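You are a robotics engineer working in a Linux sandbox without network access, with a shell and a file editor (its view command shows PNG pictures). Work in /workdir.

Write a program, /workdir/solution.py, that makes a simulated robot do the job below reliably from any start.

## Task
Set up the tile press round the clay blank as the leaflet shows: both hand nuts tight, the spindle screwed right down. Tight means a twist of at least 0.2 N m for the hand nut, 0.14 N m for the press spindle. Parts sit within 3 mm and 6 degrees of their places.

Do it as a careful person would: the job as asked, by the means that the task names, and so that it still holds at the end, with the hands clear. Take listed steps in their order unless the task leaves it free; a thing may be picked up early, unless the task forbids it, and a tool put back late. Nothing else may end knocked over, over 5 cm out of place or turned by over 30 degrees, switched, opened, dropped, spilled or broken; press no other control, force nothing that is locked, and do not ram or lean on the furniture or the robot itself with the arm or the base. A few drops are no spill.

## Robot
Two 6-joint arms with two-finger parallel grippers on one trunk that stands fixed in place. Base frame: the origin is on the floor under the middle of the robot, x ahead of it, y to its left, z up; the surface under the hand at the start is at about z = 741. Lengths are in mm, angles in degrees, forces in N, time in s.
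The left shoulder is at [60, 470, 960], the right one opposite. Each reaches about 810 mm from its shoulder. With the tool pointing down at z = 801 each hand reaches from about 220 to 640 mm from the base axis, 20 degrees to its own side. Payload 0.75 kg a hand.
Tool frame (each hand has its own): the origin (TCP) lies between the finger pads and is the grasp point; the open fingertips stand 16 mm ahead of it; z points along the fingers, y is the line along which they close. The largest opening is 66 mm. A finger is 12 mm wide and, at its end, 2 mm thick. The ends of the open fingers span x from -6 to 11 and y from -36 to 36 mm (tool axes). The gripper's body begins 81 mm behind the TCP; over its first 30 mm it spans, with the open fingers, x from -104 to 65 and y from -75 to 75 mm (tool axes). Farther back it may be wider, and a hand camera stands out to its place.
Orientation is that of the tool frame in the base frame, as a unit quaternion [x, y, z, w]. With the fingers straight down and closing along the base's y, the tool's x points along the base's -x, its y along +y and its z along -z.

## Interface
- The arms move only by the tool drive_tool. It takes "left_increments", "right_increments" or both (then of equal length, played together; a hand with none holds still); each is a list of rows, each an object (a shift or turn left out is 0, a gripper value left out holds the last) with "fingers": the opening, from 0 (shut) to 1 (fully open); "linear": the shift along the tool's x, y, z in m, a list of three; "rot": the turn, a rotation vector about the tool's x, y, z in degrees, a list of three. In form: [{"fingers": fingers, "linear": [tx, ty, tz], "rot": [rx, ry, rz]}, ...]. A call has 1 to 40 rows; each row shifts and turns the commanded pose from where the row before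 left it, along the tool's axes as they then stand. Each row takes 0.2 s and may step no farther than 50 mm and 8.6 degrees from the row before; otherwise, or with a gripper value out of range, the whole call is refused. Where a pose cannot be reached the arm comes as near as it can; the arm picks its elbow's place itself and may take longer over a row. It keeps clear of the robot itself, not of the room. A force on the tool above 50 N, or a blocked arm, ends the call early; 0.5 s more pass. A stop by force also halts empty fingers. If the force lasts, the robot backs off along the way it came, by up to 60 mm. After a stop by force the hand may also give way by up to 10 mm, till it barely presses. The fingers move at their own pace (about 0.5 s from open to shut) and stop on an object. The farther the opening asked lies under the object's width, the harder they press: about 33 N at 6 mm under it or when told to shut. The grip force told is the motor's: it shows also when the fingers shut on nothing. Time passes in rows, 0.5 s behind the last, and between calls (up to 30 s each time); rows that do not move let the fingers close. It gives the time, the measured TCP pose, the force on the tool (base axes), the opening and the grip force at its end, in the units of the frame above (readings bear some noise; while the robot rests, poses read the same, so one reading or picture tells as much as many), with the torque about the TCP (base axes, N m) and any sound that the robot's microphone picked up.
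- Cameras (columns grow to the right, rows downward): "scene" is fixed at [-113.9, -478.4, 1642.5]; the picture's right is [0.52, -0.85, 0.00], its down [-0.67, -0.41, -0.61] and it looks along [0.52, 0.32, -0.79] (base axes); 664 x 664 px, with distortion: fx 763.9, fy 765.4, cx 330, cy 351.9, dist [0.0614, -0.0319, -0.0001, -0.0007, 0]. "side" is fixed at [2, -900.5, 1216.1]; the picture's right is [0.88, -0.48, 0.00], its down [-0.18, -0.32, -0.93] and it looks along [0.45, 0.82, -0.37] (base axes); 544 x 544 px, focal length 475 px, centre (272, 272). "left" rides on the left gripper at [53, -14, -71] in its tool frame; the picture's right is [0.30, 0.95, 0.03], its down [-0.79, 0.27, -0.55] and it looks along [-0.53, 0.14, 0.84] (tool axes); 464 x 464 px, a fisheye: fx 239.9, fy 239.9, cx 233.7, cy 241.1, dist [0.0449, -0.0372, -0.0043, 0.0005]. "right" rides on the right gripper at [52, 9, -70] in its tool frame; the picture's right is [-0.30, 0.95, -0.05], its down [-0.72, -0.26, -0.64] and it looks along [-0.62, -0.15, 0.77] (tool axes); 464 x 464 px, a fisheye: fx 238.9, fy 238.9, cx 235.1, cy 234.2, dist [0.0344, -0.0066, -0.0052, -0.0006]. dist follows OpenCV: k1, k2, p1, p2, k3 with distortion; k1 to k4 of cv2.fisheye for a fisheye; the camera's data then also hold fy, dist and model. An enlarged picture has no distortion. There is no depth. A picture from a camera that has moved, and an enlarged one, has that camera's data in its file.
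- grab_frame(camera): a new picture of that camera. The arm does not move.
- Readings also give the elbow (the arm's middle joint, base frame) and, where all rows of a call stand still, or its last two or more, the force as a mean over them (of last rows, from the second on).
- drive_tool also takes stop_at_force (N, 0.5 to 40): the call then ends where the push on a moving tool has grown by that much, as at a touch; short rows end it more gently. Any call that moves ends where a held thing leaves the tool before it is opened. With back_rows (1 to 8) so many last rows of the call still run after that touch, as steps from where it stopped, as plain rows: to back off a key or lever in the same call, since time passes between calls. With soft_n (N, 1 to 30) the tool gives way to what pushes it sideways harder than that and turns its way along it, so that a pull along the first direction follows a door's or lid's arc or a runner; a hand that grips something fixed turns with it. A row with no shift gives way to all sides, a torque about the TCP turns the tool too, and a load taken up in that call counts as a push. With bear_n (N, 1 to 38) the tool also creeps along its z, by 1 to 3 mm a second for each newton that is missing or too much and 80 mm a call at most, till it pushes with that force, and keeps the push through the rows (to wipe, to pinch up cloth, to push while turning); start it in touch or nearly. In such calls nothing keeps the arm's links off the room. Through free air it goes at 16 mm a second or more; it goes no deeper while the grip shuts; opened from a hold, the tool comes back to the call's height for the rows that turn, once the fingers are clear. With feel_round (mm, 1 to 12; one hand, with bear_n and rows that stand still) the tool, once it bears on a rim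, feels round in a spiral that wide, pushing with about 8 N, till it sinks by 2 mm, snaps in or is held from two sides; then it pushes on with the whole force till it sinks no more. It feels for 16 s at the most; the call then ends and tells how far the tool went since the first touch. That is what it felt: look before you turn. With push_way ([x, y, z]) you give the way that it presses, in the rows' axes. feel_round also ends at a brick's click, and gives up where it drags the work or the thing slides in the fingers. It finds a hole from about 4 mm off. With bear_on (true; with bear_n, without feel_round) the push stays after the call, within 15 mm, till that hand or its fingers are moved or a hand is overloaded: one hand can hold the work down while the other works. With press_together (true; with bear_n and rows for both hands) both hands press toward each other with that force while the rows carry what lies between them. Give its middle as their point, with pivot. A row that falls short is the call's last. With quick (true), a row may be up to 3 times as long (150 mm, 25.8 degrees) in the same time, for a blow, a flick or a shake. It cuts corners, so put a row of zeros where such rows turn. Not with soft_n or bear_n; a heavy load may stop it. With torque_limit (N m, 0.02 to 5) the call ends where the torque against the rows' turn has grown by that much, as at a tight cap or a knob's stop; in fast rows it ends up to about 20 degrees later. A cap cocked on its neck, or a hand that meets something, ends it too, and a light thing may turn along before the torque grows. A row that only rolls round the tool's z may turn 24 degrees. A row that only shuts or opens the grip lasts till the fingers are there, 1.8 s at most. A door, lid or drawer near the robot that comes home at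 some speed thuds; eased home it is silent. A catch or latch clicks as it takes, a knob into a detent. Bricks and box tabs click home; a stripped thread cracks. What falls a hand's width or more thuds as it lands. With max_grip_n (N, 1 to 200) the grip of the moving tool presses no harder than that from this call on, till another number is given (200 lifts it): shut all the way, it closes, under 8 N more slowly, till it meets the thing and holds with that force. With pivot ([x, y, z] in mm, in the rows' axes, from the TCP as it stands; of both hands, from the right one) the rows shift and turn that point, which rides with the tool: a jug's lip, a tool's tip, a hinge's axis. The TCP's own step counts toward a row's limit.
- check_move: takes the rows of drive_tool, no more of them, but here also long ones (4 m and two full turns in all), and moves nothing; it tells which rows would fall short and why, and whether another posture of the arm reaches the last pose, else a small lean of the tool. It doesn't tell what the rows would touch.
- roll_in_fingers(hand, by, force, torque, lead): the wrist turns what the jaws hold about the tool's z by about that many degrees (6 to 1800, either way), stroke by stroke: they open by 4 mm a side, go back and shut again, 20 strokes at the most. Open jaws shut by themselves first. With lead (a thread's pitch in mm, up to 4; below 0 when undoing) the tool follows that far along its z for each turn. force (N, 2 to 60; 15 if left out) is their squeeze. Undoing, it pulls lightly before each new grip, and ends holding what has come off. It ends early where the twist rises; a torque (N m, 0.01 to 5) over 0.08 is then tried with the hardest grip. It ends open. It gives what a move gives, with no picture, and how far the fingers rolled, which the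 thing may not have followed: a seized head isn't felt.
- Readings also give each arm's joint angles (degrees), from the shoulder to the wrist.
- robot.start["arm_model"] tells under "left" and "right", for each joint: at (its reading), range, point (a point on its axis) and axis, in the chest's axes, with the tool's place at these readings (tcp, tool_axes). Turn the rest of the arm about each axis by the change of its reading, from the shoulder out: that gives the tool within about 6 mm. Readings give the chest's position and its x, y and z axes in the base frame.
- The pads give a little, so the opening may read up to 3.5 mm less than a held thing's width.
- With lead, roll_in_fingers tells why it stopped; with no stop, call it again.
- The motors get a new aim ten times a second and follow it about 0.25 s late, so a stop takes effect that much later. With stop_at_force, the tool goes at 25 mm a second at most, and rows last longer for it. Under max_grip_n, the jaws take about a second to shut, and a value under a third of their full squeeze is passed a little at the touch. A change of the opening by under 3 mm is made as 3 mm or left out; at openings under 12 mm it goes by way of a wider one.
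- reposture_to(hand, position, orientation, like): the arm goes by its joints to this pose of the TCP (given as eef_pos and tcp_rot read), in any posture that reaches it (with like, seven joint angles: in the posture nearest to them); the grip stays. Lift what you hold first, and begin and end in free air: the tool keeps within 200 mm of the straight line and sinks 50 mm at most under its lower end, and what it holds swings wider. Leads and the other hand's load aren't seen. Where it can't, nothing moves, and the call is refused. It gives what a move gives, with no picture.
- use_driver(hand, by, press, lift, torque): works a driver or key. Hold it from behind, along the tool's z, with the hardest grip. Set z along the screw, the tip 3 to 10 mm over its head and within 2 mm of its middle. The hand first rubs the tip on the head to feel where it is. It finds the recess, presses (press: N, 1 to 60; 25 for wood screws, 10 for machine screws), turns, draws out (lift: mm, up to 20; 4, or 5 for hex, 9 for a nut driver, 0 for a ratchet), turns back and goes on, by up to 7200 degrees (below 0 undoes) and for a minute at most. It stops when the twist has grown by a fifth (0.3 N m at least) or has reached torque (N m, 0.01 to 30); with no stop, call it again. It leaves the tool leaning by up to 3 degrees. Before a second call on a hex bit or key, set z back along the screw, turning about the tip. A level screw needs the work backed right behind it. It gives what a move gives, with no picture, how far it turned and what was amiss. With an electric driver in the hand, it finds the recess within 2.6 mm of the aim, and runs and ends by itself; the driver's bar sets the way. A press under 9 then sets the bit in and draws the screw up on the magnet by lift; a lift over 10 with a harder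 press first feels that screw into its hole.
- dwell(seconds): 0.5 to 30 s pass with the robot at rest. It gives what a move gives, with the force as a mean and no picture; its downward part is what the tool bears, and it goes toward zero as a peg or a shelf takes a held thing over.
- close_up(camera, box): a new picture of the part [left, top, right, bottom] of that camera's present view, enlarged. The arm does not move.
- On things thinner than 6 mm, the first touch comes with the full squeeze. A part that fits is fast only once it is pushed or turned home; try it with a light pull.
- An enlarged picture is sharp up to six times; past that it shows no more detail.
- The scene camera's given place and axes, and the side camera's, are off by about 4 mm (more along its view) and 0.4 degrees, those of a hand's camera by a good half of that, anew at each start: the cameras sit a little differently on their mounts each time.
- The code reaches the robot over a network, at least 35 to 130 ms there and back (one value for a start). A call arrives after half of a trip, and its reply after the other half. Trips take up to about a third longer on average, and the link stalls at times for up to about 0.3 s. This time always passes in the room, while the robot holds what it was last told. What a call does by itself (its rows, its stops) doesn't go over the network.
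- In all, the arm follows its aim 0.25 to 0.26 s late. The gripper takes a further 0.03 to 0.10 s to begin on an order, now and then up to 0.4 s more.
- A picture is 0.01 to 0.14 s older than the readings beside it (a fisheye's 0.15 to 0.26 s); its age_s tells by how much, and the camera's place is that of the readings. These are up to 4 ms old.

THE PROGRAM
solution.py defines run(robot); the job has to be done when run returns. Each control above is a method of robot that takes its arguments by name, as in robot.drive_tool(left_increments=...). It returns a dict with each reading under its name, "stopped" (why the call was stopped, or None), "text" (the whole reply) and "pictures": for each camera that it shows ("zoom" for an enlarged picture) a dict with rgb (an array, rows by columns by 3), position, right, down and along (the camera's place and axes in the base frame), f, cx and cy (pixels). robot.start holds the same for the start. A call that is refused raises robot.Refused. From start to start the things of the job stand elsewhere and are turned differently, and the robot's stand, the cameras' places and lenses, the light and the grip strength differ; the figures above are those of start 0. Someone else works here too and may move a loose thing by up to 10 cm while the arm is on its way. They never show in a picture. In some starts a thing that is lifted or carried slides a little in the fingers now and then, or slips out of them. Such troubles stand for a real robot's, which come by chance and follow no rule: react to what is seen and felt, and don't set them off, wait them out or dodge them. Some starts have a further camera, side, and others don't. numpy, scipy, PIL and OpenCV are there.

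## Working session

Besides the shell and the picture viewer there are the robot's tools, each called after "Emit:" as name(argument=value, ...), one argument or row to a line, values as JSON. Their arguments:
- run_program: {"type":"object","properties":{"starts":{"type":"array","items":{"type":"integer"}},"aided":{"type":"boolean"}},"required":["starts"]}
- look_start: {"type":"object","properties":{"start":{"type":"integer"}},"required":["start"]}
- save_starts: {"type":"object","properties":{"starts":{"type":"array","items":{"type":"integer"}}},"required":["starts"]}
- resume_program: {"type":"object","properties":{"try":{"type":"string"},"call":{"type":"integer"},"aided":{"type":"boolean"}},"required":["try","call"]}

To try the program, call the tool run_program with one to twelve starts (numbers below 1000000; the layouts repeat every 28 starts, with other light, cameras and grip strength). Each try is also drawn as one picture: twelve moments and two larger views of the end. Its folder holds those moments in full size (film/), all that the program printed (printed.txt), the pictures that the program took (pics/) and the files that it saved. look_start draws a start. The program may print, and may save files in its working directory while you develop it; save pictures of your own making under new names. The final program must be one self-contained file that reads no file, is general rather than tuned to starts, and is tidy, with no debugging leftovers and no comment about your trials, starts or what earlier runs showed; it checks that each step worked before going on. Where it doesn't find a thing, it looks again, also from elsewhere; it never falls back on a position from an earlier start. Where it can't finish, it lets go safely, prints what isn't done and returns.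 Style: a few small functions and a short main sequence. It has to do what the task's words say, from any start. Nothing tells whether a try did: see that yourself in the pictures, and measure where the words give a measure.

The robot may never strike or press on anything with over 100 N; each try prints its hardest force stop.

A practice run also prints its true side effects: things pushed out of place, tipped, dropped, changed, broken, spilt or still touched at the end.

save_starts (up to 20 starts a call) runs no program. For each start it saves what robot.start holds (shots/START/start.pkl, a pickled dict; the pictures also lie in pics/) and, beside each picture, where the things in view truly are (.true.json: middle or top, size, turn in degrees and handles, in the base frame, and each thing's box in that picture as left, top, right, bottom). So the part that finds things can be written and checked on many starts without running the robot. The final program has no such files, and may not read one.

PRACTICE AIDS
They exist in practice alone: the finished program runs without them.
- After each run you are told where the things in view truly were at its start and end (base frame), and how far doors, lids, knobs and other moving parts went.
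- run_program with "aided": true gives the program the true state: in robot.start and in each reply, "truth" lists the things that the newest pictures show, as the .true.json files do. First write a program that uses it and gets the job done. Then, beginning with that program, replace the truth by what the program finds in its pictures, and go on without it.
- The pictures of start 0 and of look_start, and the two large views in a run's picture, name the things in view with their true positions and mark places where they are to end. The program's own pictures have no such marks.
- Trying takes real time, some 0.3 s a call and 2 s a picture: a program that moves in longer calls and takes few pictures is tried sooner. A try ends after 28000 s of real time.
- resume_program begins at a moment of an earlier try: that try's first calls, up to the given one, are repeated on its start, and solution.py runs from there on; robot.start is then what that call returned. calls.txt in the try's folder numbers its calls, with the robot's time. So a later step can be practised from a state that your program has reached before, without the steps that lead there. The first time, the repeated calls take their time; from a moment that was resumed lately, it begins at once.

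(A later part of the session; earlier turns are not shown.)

Emit:
run_program(
  starts=[114,116,118,119,120,121,122,123,124],
)

```text
start 114: the program ran to its end; ended at 940 s after 584 calls; force stops 1, the hardest at 50 N; side effects: none; picture: runs/040_start114/film.png
truly, at the start (base frame, mm): press base middle [516.0, 187.0, 809.0], turned -8.0 degrees; guide pin middle [341.0, 418.0, 775.0], turned -4.0 degrees; guide pin middle [359.0, 383.0, 775.0], turned 127.0 degrees; flower die middle [640.0, 383.0, 754.0], turned 45.0 degrees; tile mould middle [484.0, 373.0, 757.0], turned 30.0 degrees; clay blank middle [411.0, 478.0, 753.0], turned 66.0 degrees; square punch middle [429.0, -41.0, 761.0], turned 175.0 degrees; press crossbar middle [351.0, 141.0, 757.0], turned 101.0 degrees; hand nut middle [413.0, 23.0, 755.0], turned -125.0 degrees; hand nut middle [321.0, -67.0, 755.0], turned 172.0 degrees; press spindle middle [548.0, 27.0, 763.0], turned 161.0 degrees; pin holder middle [350.0, 401.0, 757.0], turned -62.0 degrees; spindle holder middle [542.0, -77.0, 767.0], turned -122.0 degrees
truly, at the end (base frame, mm): press base middle [393.0, 217.0, 809.0], turned -10.0 degrees; guide pin middle [356.0, 223.0, 778.0], turned -44.0 degrees; guide pin middle [430.0, 210.0, 778.0], turned -157.0 degrees; flower die middle [394.0, 215.0, 775.0], turned -10.0 degrees; tile mould middle [394.0, 216.0, 788.0], turned 170.0 degrees; clay blank middle [394.0, 217.0, 787.0], turned 171.0 degrees; square punch middle [394.0, 216.0, 806.0], turned -100.0 degrees; press crossbar middle [393.0, 216.0, 852.0], turned 169.0 degrees; hand nut middle [320.0, 230.0, 866.0], turned 95.0 degrees; hand nut middle [466.0, 204.0, 866.0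], turned 50.0 degrees; press spindle middle [393.0, 216.0, 860.0], turned 39.0 degrees; pin holder middle [347.0, 401.0, 757.0], turned -64.0 degrees; folded orange t-shirt middle [518.0, 708.0, 777.0]; folded orange t-shirt middle [519.0, 699.0, 757.0]
Trying again, as the crossbar is not where it was.
Trying again, as the left arm was stopped: stopped in row 1 (left hand): the force on the tool passed its limit at 50 N (the readings are from after the stop); the commanded pose is now the measured one.
The press is set up.

start 116: the program ran to its end; ended at 1224 s after 694 calls; force stops 0; side effects: none; picture: runs/040_start116/film.png
truly, at the start (base frame, mm): press base middle [411.0, 57.0, 794.0], turned 114.0 degrees; guide pin middle [256.0, 241.0, 761.0], turned -128.0 degrees; guide pin middle [270.0, 206.0, 761.0], turned -109.0 degrees; flower die middle [468.0, 279.0, 741.0], turned 65.0 degrees; tile mould middle [570.0, 84.0, 744.0], turned -163.0 degrees; clay blank middle [433.0, 434.0, 740.0], turned -168.0 degrees; square punch middle [580.0, -144.0, 748.0], turned 172.0 degrees; press crossbar middle [253.0, -94.0, 744.0], turned 104.0 degrees; hand nut middle [334.0, -119.0, 742.0], turned -103.0 degrees; hand nut middle [354.0, -233.0, 742.0], turned -85.0 degrees; press spindle middle [490.0, -192.0, 750.0], turned 139.0 degrees; pin holder middle [263.0, 224.0, 744.0], turned -68.0 degrees; spindle holder middle [498.0, -137.0, 754.0], turned -100.0 degrees
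truly, at the end (base frame, mm): press base middle [357.0, 39.0, 794.0], turned 84.0 degrees; guide pin middle [354.0, 3.0, 764.0], turned -40.0 degrees; guide pin middle [361.0, 75.0, 764.0], turned 95.0 degrees; flower die middle [358.0, 39.0, 762.0], turned -96.0 degrees; tile mould middle [359.0, 40.0, 773.0], turned 84.0 degrees; clay blank middle [358.0, 38.0, 773.0], turned 84.0 degrees; square punch middle [359.0, 39.0, 791.0], turned 174.0 degrees; press crossbar middle [357.0, 40.0, 835.0], turned 84.0 degrees; hand nut middle [365.0, 109.0, 849.0], turned -159.0 degrees; hand nut middle [350.0, -31.0, 849.0], turned -147.0 degrees; press spindle middle [357.0, 40.0, 843.0], turned -93.0 degrees; folded orange t-shirt middle [357.0, 632.0, 764.0]; folded orange t-shirt middle [353.0, 625.0, 744.0]; pin holder middle [262.0, 226.0, 744.0], turned -67.0 degrees
The press is set up.

start 118: the program ran to its end; ended at 972 s after 606 calls; force stops 0; side effects: none; picture: runs/040_start118/film.png
truly, at the start (base frame, mm): press base middle [480.0, 51.0, 795.0], turned 174.0 degrees; guide pin middle [365.0, 255.0, 763.0], turned -101.0 degrees; guide pin middle [346.0, 223.0, 763.0], turned -111.0 degrees; flower die middle [540.0, 273.0, 743.0], turned 146.0 degrees; tile mould middle [437.0, 382.0, 746.0], turned -21.0 degrees; clay blank middle [301.0, 467.0, 742.0], turned -167.0 degrees; square punch middle [648.0, -111.0, 750.0], turned 41.0 degrees; press crossbar middle [293.0, 50.0, 746.0], turned -81.0 degrees; hand nut middle [320.0, -89.0, 745.0], turned 102.0 degrees; hand nut middle [228.0, -179.0, 745.0], turned -40.0 degrees; press spindle middle [417.0, -161.0, 752.0], turned 54.0 degrees; pin holder middle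 [355.0, 239.0, 746.0], turned -120.0 degrees; spindle holder middle [484.0, -169.0, 756.0], turned -141.0 degrees; leaflet middle [762.0, 157.0, 874.0], turned -88.0 degrees
truly, at the end (base frame, mm): press base middle [420.0, 119.0, 795.0], turned -132.0 degrees; guide pin middle [445.0, 145.0, 766.0], turned 104.0 degrees; guide pin middle [398.0, 93.0, 766.0], turned -99.0 degrees; flower die middle [421.0, 119.0, 764.0], turned 48.0 degrees; tile mould middle [422.0, 118.0, 775.0], turned -132.0 degrees; clay blank middle [423.0, 119.0, 775.0], turned 48.0 degrees; square punch middle [422.0, 117.0, 793.0], turned 48.0 degrees; press crossbar middle [421.0, 120.0, 836.0], turned -132.0 degrees; hand nut middle [374.0, 68.0, 849.0], turned 112.0 degrees; hand nut middle [467.0, 171.0, 849.0], turned 67.0 degrees; press spindle middle [421.0, 120.0, 843.0], turned 148.0 degrees; folded orange t-shirt middle [434.0, 675.0, 767.0]; folded orange t-shirt middle [427.0, 671.0, 747.0]; pin holder middle [354.0, 239.0, 746.0], turned -121.0 degrees
The press is set up.

start 119: the program ran to its end; ended at 1550 s after 915 calls; force stops 0; side effects: none; picture: runs/040_start119/film.png
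truly, at the start (base frame, mm): press base middle [480.0, 13.0, 793.0], turned -88.0 degrees; guide pin middle [332.0, 142.0, 759.0], turned -80.0 degrees; guide pin middle [340.0, 103.0, 759.0], turned 2.0 degrees; flower die middle [604.0, 34.0, 738.0], turned 134.0 degrees; tile mould middle [481.0, 163.0, 741.0], turned -6.0 degrees; clay blank middle [387.0, 270.0, 737.0], turned 135.0 degrees; square punch middle [613.0, -77.0, 745.0], turned 92.0 degrees; press crossbar middle [352.0, -126.0, 741.0], turned 62.0 degrees; hand nut middle [452.0, -195.0, 739.0], turned 93.0 degrees; hand nut middle [332.0, -269.0, 739.0], turned 142.0 degrees; press spindle middle [485.0, -279.0, 747.0], turned -128.0 degrees; pin holder middle [336.0, 122.0, 741.0], turned -79.0 degrees; spindle holder middle [553.0, -256.0, 751.0], turned -57.0 degrees
truly, at the end (base frame, mm): press base middle [485.0, 272.0, 793.0], turned -91.0 degrees; guide pin middle [487.0, 309.0, 762.0], turned 173.0 degrees; guide pin middle [485.0, 234.0, 762.0], turned 78.0 degrees; flower die middle [486.0, 271.0, 759.0], turned -91.0 degrees; tile mould middle [487.0, 271.0, 772.0], turned -91.0 degrees; clay blank middle [486.0, 271.0, 771.0], turned 179.0 degrees; square punch middle [487.0, 270.0, 790.0], turned 179.0 degrees; press crossbar middle [486.0, 271.0, 835.0], turned 89.0 degrees; hand nut middle [483.0, 199.0, 850.0], turned -84.0 degrees; hand nut middle [487.0, 345.0, 850.0], turned 141.0 degrees; press spindle middle [486.0, 271.0, 843.0], turned 148.0 degrees; folded orange t-shirt middle [435.0, 523.0, 761.0]; folded orange t-shirt middle [437.0, 515.0, 741.0]
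Trying again, as the fingers did not get hold of the die.
Trying again, as the left arm was stopped: stopped in row 5 (left hand): the held thing left the tool; the commanded pose is now the measured one.
Trying again, as the left arm was stopped: stopped in row 6 (left hand): the held thing left the tool; the commanded pose is now the measured one.
Trying again, as the right arm was stopped: stopped in row 1 (right hand): the held thing left the tool; the commanded pose is now the measured one.
The press is set up.

start 120: the program ran to its end; ended at 1863 s after 991 calls; force stops 0; side effects: none; picture: runs/040_start120/film.png
truly, at the start (base frame, mm): press base middle [580.0, 16.0, 795.0], turned -57.0 degrees; guide pin middle [324.0, 185.0, 764.0], turned -97.0 degrees; guide pin middle [348.0, 157.0, 764.0], turned 91.0 degrees; flower die middle [560.0, 212.0, 744.0], turned -56.0 degrees; tile mould middle [577.0, 312.0, 747.0], turned 169.0 degrees; clay blank middle [338.0, -171.0, 743.0], turned 106.0 degrees; square punch middle [413.0, -99.0, 751.0], turned -124.0 degrees; press crossbar middle [385.0, 25.0, 746.0], turned -165.0 degrees; hand nut middle [439.0, 218.0, 745.0], turned -29.0 degrees; hand nut middle [396.0, -182.0, 745.0], turned 16.0 degrees; press spindle middle [474.0, -223.0, 752.0], turned 71.0 degrees; pin holder middle [336.0, 171.0, 747.0], turned -50.0 degrees
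truly, at the end (base frame, mm): press base middle [448.0, 209.0, 795.0], turned -57.0 degrees; guide pin middle [429.0, 239.0, 766.0], turned 179.0 degrees; guide pin middle [467.0, 180.0, 766.0], turned 179.0 degrees; flower die middle [448.0, 209.0, 764.0], turned 123.0 degrees; tile mould middle [447.0, 209.0, 776.0], turned 123.0 degrees; clay blank middle [447.0, 209.0, 775.0], turned -58.0 degrees; square punch middle [447.0, 210.0, 793.0], turned -57.0 degrees; press crossbar middle [448.0, 208.0, 836.0], turned -57.0 degrees; hand nut middle [486.0, 151.0, 849.0], turned -90.0 degrees; hand nut middle [410.0, 267.0, 857.0], turned 145.0 degrees; press spindle middle [474.0, -223.0, 752.0], turned 71.0 degrees; folded orange t-shirt middle [421.0, 601.0, 767.0]; folded orange t-shirt middle [424.0, 593.0, 747.0]
Trying again, as the left arm was stopped: stopped in row 7 (left hand): the held thing left the tool; the commanded pose is now the measured one.
Trying again, as the nut does not go in.
Trying again, as the nut does not sit in its place.
Trying again, as the nut is not where it was.
Trying again, as no hand could bring the nut to its place.
Trying again, as the nut is not where it was.
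Trying again, as no hand could bring the nut to its place.
Trying again, as the nut is not where it was.
Given up, as the nut is not to be found lying so that it can be used. Not done: nut, spindle.

start 121: the program ran to its end; ended at 1385 s after 829 calls; force stops 0; side effects: none; picture: runs/040_start121/film.png
truly, at the start (base frame, mm): press base middle [518.0, 22.0, 799.0], turned -91.0 degrees; guide pin middle [327.0, 292.0, 765.0], turned -62.0 degrees; guide pin middle [346.0, 257.0, 765.0], turned -62.0 degrees; flower die middle [570.0, 299.0, 744.0], turned 83.0 degrees; tile mould middle [427.0, 273.0, 747.0], turned 124.0 degrees; clay blank middle [346.0, 421.0, 743.0], turned 148.0 degrees; square punch middle [613.0, -166.0, 751.0], turned 158.0 degrees; press crossbar middle [334.0, 61.0, 747.0], turned 110.0 degrees; hand nut middle [357.0, -79.0, 745.0], turned -10.0 degrees; hand nut middle [283.0, -160.0, 745.0], turned 157.0 degrees; press spindle middle [392.0, -160.0, 753.0], turned 126.0 degrees; pin holder middle [336.0, 275.0, 747.0], turned -62.0 degrees; spindle holder middle [521.0, -135.0, 772.0], turned -96.0 degrees; leaflet middle [773.0, 165.0, 864.0], turned -83.0 degrees
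truly, at the end (base frame, mm): press base middle [453.0, 158.0, 799.0], turned -144.0 degrees; guide pin middle [423.0, 136.0, 768.0], turned 92.0 degrees; guide pin middle [484.0, 180.0, 768.0], turned -88.0 degrees; flower die middle [453.0, 157.0, 766.0], turned -144.0 degrees; tile mould middle [453.0, 157.0, 778.0], turned -144.0 degrees; clay blank middle [454.0, 157.0, 777.0], turned 37.0 degrees; square punch middle [453.0, 156.0, 797.0], turned -55.0 degrees; press crossbar middle [452.0, 158.0, 843.0], turned -144.0 degrees; hand nut middle [513.0, 202.0, 857.0], turned -160.0 degrees; hand nut middle [393.0, 114.0, 857.0], turned -160.0 degrees; press spindle middle [452.0, 158.0, 851.0], turned 40.0 degrees; folded orange t-shirt middle [405.0, 673.0, 767.0]; folded orange t-shirt middle [405.0, 664.0, 747.0]; pin holder middle [336.0, 276.0, 747.0], turned -62.0 degrees
Trying again, as the left arm was stopped: stopped in row 7 (left hand): the held thing left the tool; the commanded pose is now the measured one.
Trying again, as the nut does not go in.
Trying again, as the right arm was stopped: stopped in row 7 (right hand): the held thing left the tool; the commanded pose is now the measured one.
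The press is set up.

start 122: the program ran to its end; ended at 1261 s after 722 calls; force stops 0; side effects: none; picture: runs/040_start122/film.png
truly, at the start (base frame, mm): press base middle [566.0, 58.0, 808.0], turned 96.0 degrees; guide pin middle [393.0, 227.0, 774.0], turned -88.0 degrees; guide pin middle [395.0, 187.0, 774.0], turned -88.0 degrees; flower die middle [495.0, 282.0, 753.0], turned 9.0 degrees; tile mould middle [431.0, 378.0, 756.0], turned -102.0 degrees; clay blank middle [355.0, -137.0, 752.0], turned -18.0 degrees; square punch middle [595.0, -102.0, 760.0], turned -135.0 degrees; press crossbar middle [345.0, 17.0, 756.0], turned -95.0 degrees; hand nut middle [403.0, -211.0, 754.0], turned -128.0 degrees; hand nut middle [354.0, 274.0, 754.0], turned 29.0 degrees; press spindle middle [503.0, -83.0, 762.0], turned -20.0 degrees; pin holder middle [394.0, 207.0, 756.0], turned -88.0 degrees; spindle holder middle [565.0, -235.0, 781.0], turned -83.0 degrees
truly, at the end (base frame, mm): press base middle [496.0, 199.0, 808.0], turned 64.0 degrees; guide pin middle [480.0, 165.0, 777.0], turned -26.0 degrees; guide pin middle [512.0, 232.0, 777.0], turned 154.0 degrees; flower die middle [497.0, 199.0, 775.0], turned -116.0 degrees; tile mould middle [497.0, 199.0, 787.0], turned 64.0 degrees; clay blank middle [496.0, 198.0, 786.0], turned -116.0 degrees; square punch middle [497.0, 198.0, 806.0], turned 154.0 degrees; press crossbar middle [497.0, 199.0, 851.0], turned -116.0 degrees; hand nut middle [464.0, 132.0, 866.0], turned -180.0 degrees; hand nut middle [528.0, 265.0, 866.0], turned -131.0 degrees; press spindle middle [497.0, 199.0, 859.0], turned 125.0 degrees; folded orange t-shirt middle [535.0,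 569.0, 776.0]; folded orange t-shirt middle [527.0, 567.0, 756.0]; pin holder middle [391.0, 209.0, 756.0], turned -87.0 degrees
Trying again, as the right arm was stopped: stopped in row 10 (right hand): the held thing left the tool; the commanded pose is now the measured one.
Trying again, as the fingers did not get hold of the clay.
Trying again, as the nut is not where it was.
The press is set up.

start 123: the program ran to its end; ended at 1019 s after 643 calls; force stops 0; side effects: none; picture: runs/040_start123/film.png
truly, at the start (base frame, mm): press base middle [471.0, 96.0, 811.0], turned -161.0 degrees; guide pin middle [307.0, 190.0, 777.0], turned 64.0 degrees; guide pin middle [294.0, 153.0, 777.0], turned -14.0 degrees; flower die middle [460.0, 254.0, 756.0], turned -4.0 degrees; tile mould middle [368.0, 397.0, 759.0], turned -16.0 degrees; clay blank middle [326.0, -211.0, 755.0], turned 94.0 degrees; square punch middle [507.0, -10.0, 763.0], turned 46.0 degrees; press crossbar middle [304.0, 17.0, 759.0], turned 72.0 degrees; hand nut middle [282.0, 249.0, 758.0], turned -145.0 degrees; hand nut middle [397.0, -227.0, 758.0], turned 42.0 degrees; press spindle middle [415.0, -115.0, 765.0], turned -134.0 degrees; pin holder middle [300.0, 172.0, 759.0], turned -109.0 degrees; spindle holder middle [540.0, -221.0, 769.0], turned -88.0 degrees; folded orange t-shirt middle [419.0, 607.0, 779.0]; folded orange t-shirt middle [420.0, 599.0, 759.0]; leaflet middle [790.0, 113.0, 892.0], turned -89.0 degrees
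truly, at the end (base frame, mm): press base middle [495.0, 200.0, 811.0], turned -128.0 degrees; guide pin middle [518.0, 229.0, 780.0], turned -72.0 degrees; guide pin middle [472.0, 171.0, 780.0], turned 60.0 degrees; flower die middle [496.0, 199.0, 778.0], turned 52.0 degrees; tile mould middle [495.0, 200.0, 790.0], turned -128.0 degrees; clay blank middle [497.0, 200.0, 789.0], turned -127.0 degrees; square punch middle [495.0, 199.0, 808.0], turned 142.0 degrees; press crossbar middle [496.0, 200.0, 854.0], turned 52.0 degrees; hand nut middle [450.0, 142.0, 868.0], turned 7.0 degrees; hand nut middle [540.0, 258.0, 868.0], turned 141.0 degrees; press spindle middle [496.0, 200.0, 862.0], turned -106.0 degrees; folded orange t-shirt middle [419.0, 607.0, 779.0]; folded orange t-shirt middle [420.0, 599.0, 759.0]; pin holder middle [299.0, 172.0, 759.0], turned -109.0 degrees
The press is set up.

start 124: the program ran to its end; ended at 1399 s after 840 calls; force stops 0; side effects: none; picture: runs/040_start124/film.png
truly, at the start (base frame, mm): press base middle [509.0, -152.0, 803.0], turned -98.0 degrees; guide pin middle [427.0, 129.0, 771.0], turned 76.0 degrees; guide pin middle [446.0, 97.0, 771.0], turned 146.0 degrees; flower die middle [569.0, 38.0, 751.0], turned 97.0 degrees; tile mould middle [542.0, 252.0, 754.0], turned -26.0 degrees; clay blank middle [328.0, -385.0, 750.0], turned -25.0 degrees; square punch middle [421.0, -347.0, 758.0], turned -171.0 degrees; press crossbar middle [361.0, -145.0, 754.0], turned -97.0 degrees; hand nut middle [368.0, -284.0, 752.0], turned -108.0 degrees; hand nut middle [394.0, 261.0, 752.0], turned -168.0 degrees; press spindle middle [718.0, -324.0, 760.0], turned -13.0 degrees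; pin holder middle [436.0, 113.0, 754.0], turned -60.0 degrees; spindle holder middle [579.0, -348.0, 763.0], turned -147.0 degrees
truly, at the end (base frame, mm): press base middle [471.0, -226.0, 803.0], turned -104.0 degrees; guide pin middle [464.0, -261.0, 774.0], turned -25.0 degrees; guide pin middle [480.0, -192.0, 774.0], turned -176.0 degrees; flower die middle [472.0, -227.0, 771.0], turned -103.0 degrees; tile mould middle [473.0, -226.0, 783.0], turned -103.0 degrees; clay blank middle [472.0, -226.0, 783.0], turned -103.0 degrees; square punch middle [474.0, -226.0, 801.0], turned 77.0 degrees; press crossbar middle [472.0, -226.0, 844.0], turned 76.0 degrees; hand nut middle [455.0, -294.0, 858.0], turned -55.0 degrees; hand nut middle [488.0, -158.0, 858.0], turned 35.0 degrees; press spindle middle [472.0, -226.0, 852.0], turned -131.0 degrees; folded orange t-shirt middle [519.0, 493.0, 774.0]; folded orange t-shirt middle [514.0, 486.0, 754.0]
Trying again, as the right arm was stopped: stopped in row 7 (right hand): the held thing left the tool; the commanded pose is now the measured one.
Trying again, as the spindle has been moved.
The press is set up.
```

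```bash
cd /workdir && ls && wc -l src/*.py && cat dev/lg.sh dev/build.sh && ls runs | tail -12
```

```text
dev
old
pics
runs
shots
solution.py
src
start0
   79 src/10_geometry.py
  109 src/20_shapes.py
  148 src/30_view.py
  224 src/40_arm.py
  117 src/45_parts.py
  102 src/50_calibrate.py
  183 src/60_detect.py
   77 src/65_pins.py
  239 src/70_bench.py
   88 src/75_plan.py
  175 src/80_handle.py
  129 src/85_base.py
  153 src/88_press.py
   39 src/90_main.py
 1862 total
#!/bin/bash
# lg.sh run [t0 t1]
awk -v a=${2:-0} -v b=${3:-99999} '($1+0>=a && $1+0<=b) || $1 !~ /^[0-9]+$/' /workdir/runs/$1/log.txt | grep -v "   lower" | cut -c1-170 | awk '/ snap /{printf "  [s%s]\n",$3;next}{print}' | sed ':a;N;$!ba;s/\n  \[s/  [s/g' | tr -s ' '
#!/bin/bash
cd /workdir; cat src/*.py "$@" > solution.py; python3 -c "import ast;ast.parse(open('solution.py').read())"
039_start111
039_start14
039_start22
040_start114
040_start116
040_start118
040_start119
040_start120
040_start121
040_start122
040_start123
040_start124
```

```bash
cd /workdir && cat src/88_press.py src/90_main.py
```

```text
# ---------------------------------------------------------------- putting parts into the press

CLAY_DROP, AMPLE_TWIST, FULL_TWIST = 13.7, 0.34, 0.4
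# A thread's pitch, the part's height once it is screwed down, and the twist in N m at which it is tight.
THREADS = {"nut": (1.25, 111.3, 0.2), "spindle": (1.5, 74.5, 0.14)}


def seat_costs(bench, part, places, depth):
    """How awkward each grasp is at these places in the press. The camera is to see the base and the spindle's tip,
    and the elbow is to stay bent: a stretched arm jerks."""
    grasps, _, firm = part.grasps(bench.arms[0])
    tools = places[:, None] @ grasps
    outward = np.maximum(tools[:, None, :, 0, 0] * np.sign(places[0, 0, 3]), 0)
    aslant = abs(np.degrees(np.arcsin(grasps[:, 2, 0])) + 22) * (part.kind == "spindle")
    above = (bench.base.frame @ shift(z=depth + 10) @ tools).reshape(-1, 4, 4)
    elbows = np.stack([arm.solve(above)[:, 2].reshape(len(places), -1) for arm in bench.arms], 1)
    stretch = np.interp(elbows, (30, 45, 60), (3, 0.8, 0))
    return grasp_costs(bench, part, bench.base.frame @ places) + NEVER * ~firm + 0.3 * outward + 0.1 * aslant + stretch


def press_home(bench, arm, place, depth):
    """Lets the load down into its fit, and feels for that where it lands on the rim. Tells whether it went in."""
    for options in ({"seconds": depth / 13 + 1.6}, {"feel_round": 4}):
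        found = arm.bear(5, **options)
        log("felt", options, gap(inv(bench.base.frame) @ arm.tool() @ arm.hold, place), arm.value("ft_force"), DEBUG["said"](arm))  #DEV
        bench.locate(arm.look(), bench.base, 0)
        miss = gap(inv(bench.base.frame) @ arm.tool() @ arm.hold, place)
        log("seen", miss)  #DEV
        if miss[2] < min(3.5, 0.3 * depth) + 1.5 * found and norm(miss[:2]) < 5:
            return True
    return False


def insert(bench, arm, place, depth):
    """Brings the load down to its place in the press, through a fit that begins depth above it."""
    def goal(height):
        return bench.base.frame @ shift(z=height) @ place @ inv(arm.hold)

    bench.travel(arm, goal(depth + 25))
    for _ in range(4):
        if not measure_hold(arm):
            raise Trouble(f"the {arm.load.kind} has shifted in the fingers")
        bench.watch_press(arm.look())
        arm.lower(goal(depth + 6), 0.7)
        log("lined", depth, gap(inv(bench.base.frame) @ arm.tool() @ arm.hold, place), arm.value("ft_force"))  #DEV
        if arm.load.kind == "clay":
            fingertips = apply(goal(0), arm.hand_points(40))[:, 2].min()
            return arm.line(goal(bench.all("mould")[0].points[:, 2].max() + 2 - fingertips), 4)
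        if press_home(bench, arm, place, depth):
            return
        arm.rise(goal(depth + 25)[2, 3] - arm.tool()[2, 3], 5)
    raise Trouble(f"the {arm.load.kind} does not go in")


def handier_way(bench, pin):
    """The pose of a pin with that end for its top from which a hand can take it more easily."""
    ways = [pin.frame, pin.frame @ pose(2 * pin.shape.middle) @ spin(180, Y)]
    costs = grasp_costs(bench, pin, ways) + np.interp(leaning(pin.grasps(bench.arms[0])[0]), (45, 60, 65), (0, 0.5, 4))
    return ways[costs.min((1, 2)).argmin()]


def mount(bench, part, x, z, entry):
    """Puts a part in its place in the press. The fingers can't follow the clay into the mould: it slides the last bit."""
    seats = pose(bench.scale * (X * x + Z * z)) @ np.array(part.twins)
    drop = bench.scale * CLAY_DROP * (part.kind == "clay")
    places, depth = shift(z=drop) @ seats, bench.scale * (entry - z) - drop
    fell_in, goal = norm(apply(bench.base.frame @ seats[0], part.shape.middle) - part.middle) < 6, 0
    if part.kind == "pin" and tilt(part.frame) > 30:
        part.frame = handier_way(bench, part)
    if not fell_in:
        arm, goal = fetch(bench, part, bench.base.frame @ places, seat_costs(bench, part, places, depth))
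        part.nests["seat"] = bench.base.frame @ seats[goal]
        if part.kind == "pin":
            part.nests["against the post"] = bench.base.frame @ pose(bench.scale * (X * x + Z * entry)) @ spin(36 * np.sign(x), Y)
        insert(bench, arm, places[goal], depth)
        let_go(arm)
    part.place, part.frame = seats[goal], bench.base.frame @ seats[goal]


def check_seat(bench, part):
    """Looks whether a part sits in its place in the press."""
    view = min(bench.arms, key=lambda arm: norm(arm.tool()[:3, 3] - part.middle)).look()
    bench.locate(view, bench.base, 6)
    frame, score = fit([view], part.alone, part.frame, (2, 2, 3, 2, 2, 10), 3, bench.solids([part]))
    log("mounted", part.kind, score, gap(frame, part.frame))  #DEV
    snap("mounted", view, (part.alone, frame, bench.solids([part])))  #DEV
    if score < 0.5 * SURE or norm(gap(frame, part.frame)[:2]) > 4:
        part.place = None
        raise Trouble(f"the {part.kind} does not sit in its place")


# ---------------------------------------------------------------- screwing

def wound_back(arm, part):
    """The upright grasp on a nut or knob that leaves the wrist the longest stroke."""
    grasp = shift(z=GRIPS[part.kind][0][1] * part.scale) @ DOWN @ shift(-0.5, 0, -TIP[2, 3])
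    return min((twin @ grasp for twin in part.twins), key=lambda way: (arm.solve(part.frame @ way)[5] - LOW_STOP[5] - 25) % 360)


def take_knob(bench, arm, part):
    """Winds the wrist back and sets the open fingers round a nut or knob on its thread."""
    grasp = wound_back(arm, part)
    arm.roll(arm.solve(part.frame @ grasp)[5] - arm.joints()[5])
    view = arm.look()
    bench.watch_press(view, 0)
    frame, score = fit([view], part.alone, part.frame, (1, 1, 1, 0.3, 0.3, 15), 3)
    log("knob", score, gap(frame, part.frame), "hand", gap(arm.tool(), frame @ grasp))  #DEV
    snap("knob", view, (part.alone, frame, []))  #DEV
    if norm(gap(frame @ grasp, arm.tool())[:3] * [1, 1, 0.7]) > 2:
        arm.lower(frame @ grasp, 1.8)


def stroke(arm):
    """Turns what is between the fingers: lightly while it runs free, then firmly and step by step, till the twist is
    full or falls off as the fingers slip. Gives the highest twist felt."""
    if arm.grip(0, 14) < 15:
        raise Trouble("the fingers hold nothing to turn")
    if arm.roll(HIGH_STOP[5] - 8 - arm.joints()[5], torque_limit=0.12):
        return 0.0
    log("stop", arm.joints()[5], arm.value("wrist_torque"), DEBUG["said"](arm))  #DEV
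    arm.grip(0)
    twists = [0.0]
    while max(twists) < FULL_TWIST and len(twists) < 12 and arm.joints()[5] < HIGH_STOP[5] - 3:
        arm.roll(3)
        twists.append(arm.value("wrist_torque")[2])
        if max(twists) - twists[-1] > np.clip(AMPLE_TWIST - max(twists), 0, 0.1):
            break
    log("twists", np.array(twists), arm.value("opening"), DEBUG["said"](arm))  #DEV
    return max(twists)


def screw(bench, part):
    """Turns a nut or the spindle down its thread till it is tight."""
    pitch, seat, tight = THREADS[part.kind]
    arm = min(bench.arms, key=lambda arm: norm(arm.shoulder - part.middle))
    opening, twist = GRIPS[part.kind][0][3] * part.scale + 15, 0.0
    arm.grip(opening)
    bench.travel(arm, shift(z=30) @ part.frame @ wound_back(arm, part))
    bench.watch_press(arm.look())
    for _ in range(15):
        take_knob(bench, arm, part)
        before, earlier = arm.joints()[5], twist
        twist = stroke(arm)
        turned, left = arm.joints()[5] - before, part.place[2, 3] - seat * part.scale
        log("stroke", turned, left, twist, arm.value("wrist_torque"), arm.value("ft_force"), arm.value("opening"))  #DEV
        part.place = shift(z=-min(pitch * turned / 360, left)) @ part.place @ spin(-turned)
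        part.frame = bench.base.frame @ part.place
        arm.grip(opening)
        if left < 4 and (twist > AMPLE_TWIST or min(twist, earlier) > tight + 0.07):
            return arm.rise(35)
    raise Trouble(f"the {part.kind} does not get tight")


# ---------------------------------------------------------------- the job

# The leaflet's steps: the part, its place along the base, its height there, and the height at which its fit begins.
STEPS = ([("pin", x, PIN_FOOT, PLATE_TOP) for x in HOLES]
         + [("die", 0, 20.8, 53.5), ("mould", 0, 30, 53.5), ("clay", 0, 34, 50), ("punch", 0, 45, 50), ("crossbar", 0, POST_TOP, STUD_TOP)]
         + [("nut", x, 119, STUD_TOP) for x in POSTS] + [("spindle", 0, 84.6, 115)])


def assemble(bench, part, *seat):
    """Does one step of the leaflet, or what is left of it."""
    if part.place is None:
        mount(bench, part, *seat)
    check_seat(bench, part)
    if part.kind in THREADS:
        screw(bench, part)


def run(robot):
    bench, steps = Bench(robot), list(STEPS)
    DEBUG.get("begin", lambda b: None)(bench)  #DEV
    try:
        bench.survey()
        DEBUG["mark"](bench, "survey")  #DEV
        bring_base_within_reach(bench)
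        while steps:
            kind, *seat = steps[0]
            DEBUG["mark"](bench, f"step {len(STEPS) - len(steps)} {kind}")  #DEV
            persist(assemble, bench, next(part for part in bench.all(kind) if part.place is None), *seat)
            steps.pop(0)
        print("The press is set up.")
    except (Trouble, Lost, robot.Refused) as trouble:
        print(f"Given up, as {trouble}. Not done: {', '.join(step[0] for step in steps)}.")
        log("GIVEN UP", __import__("traceback").format_exc())  #DEV
    for arm in sorted(bench.arms, key=lambda arm: arm.tool()[2, 3]):
        with suppress(Trouble, robot.Refused):
            empty_hand(bench, arm)
            bench.travel(arm, arm.rest_pose())
```

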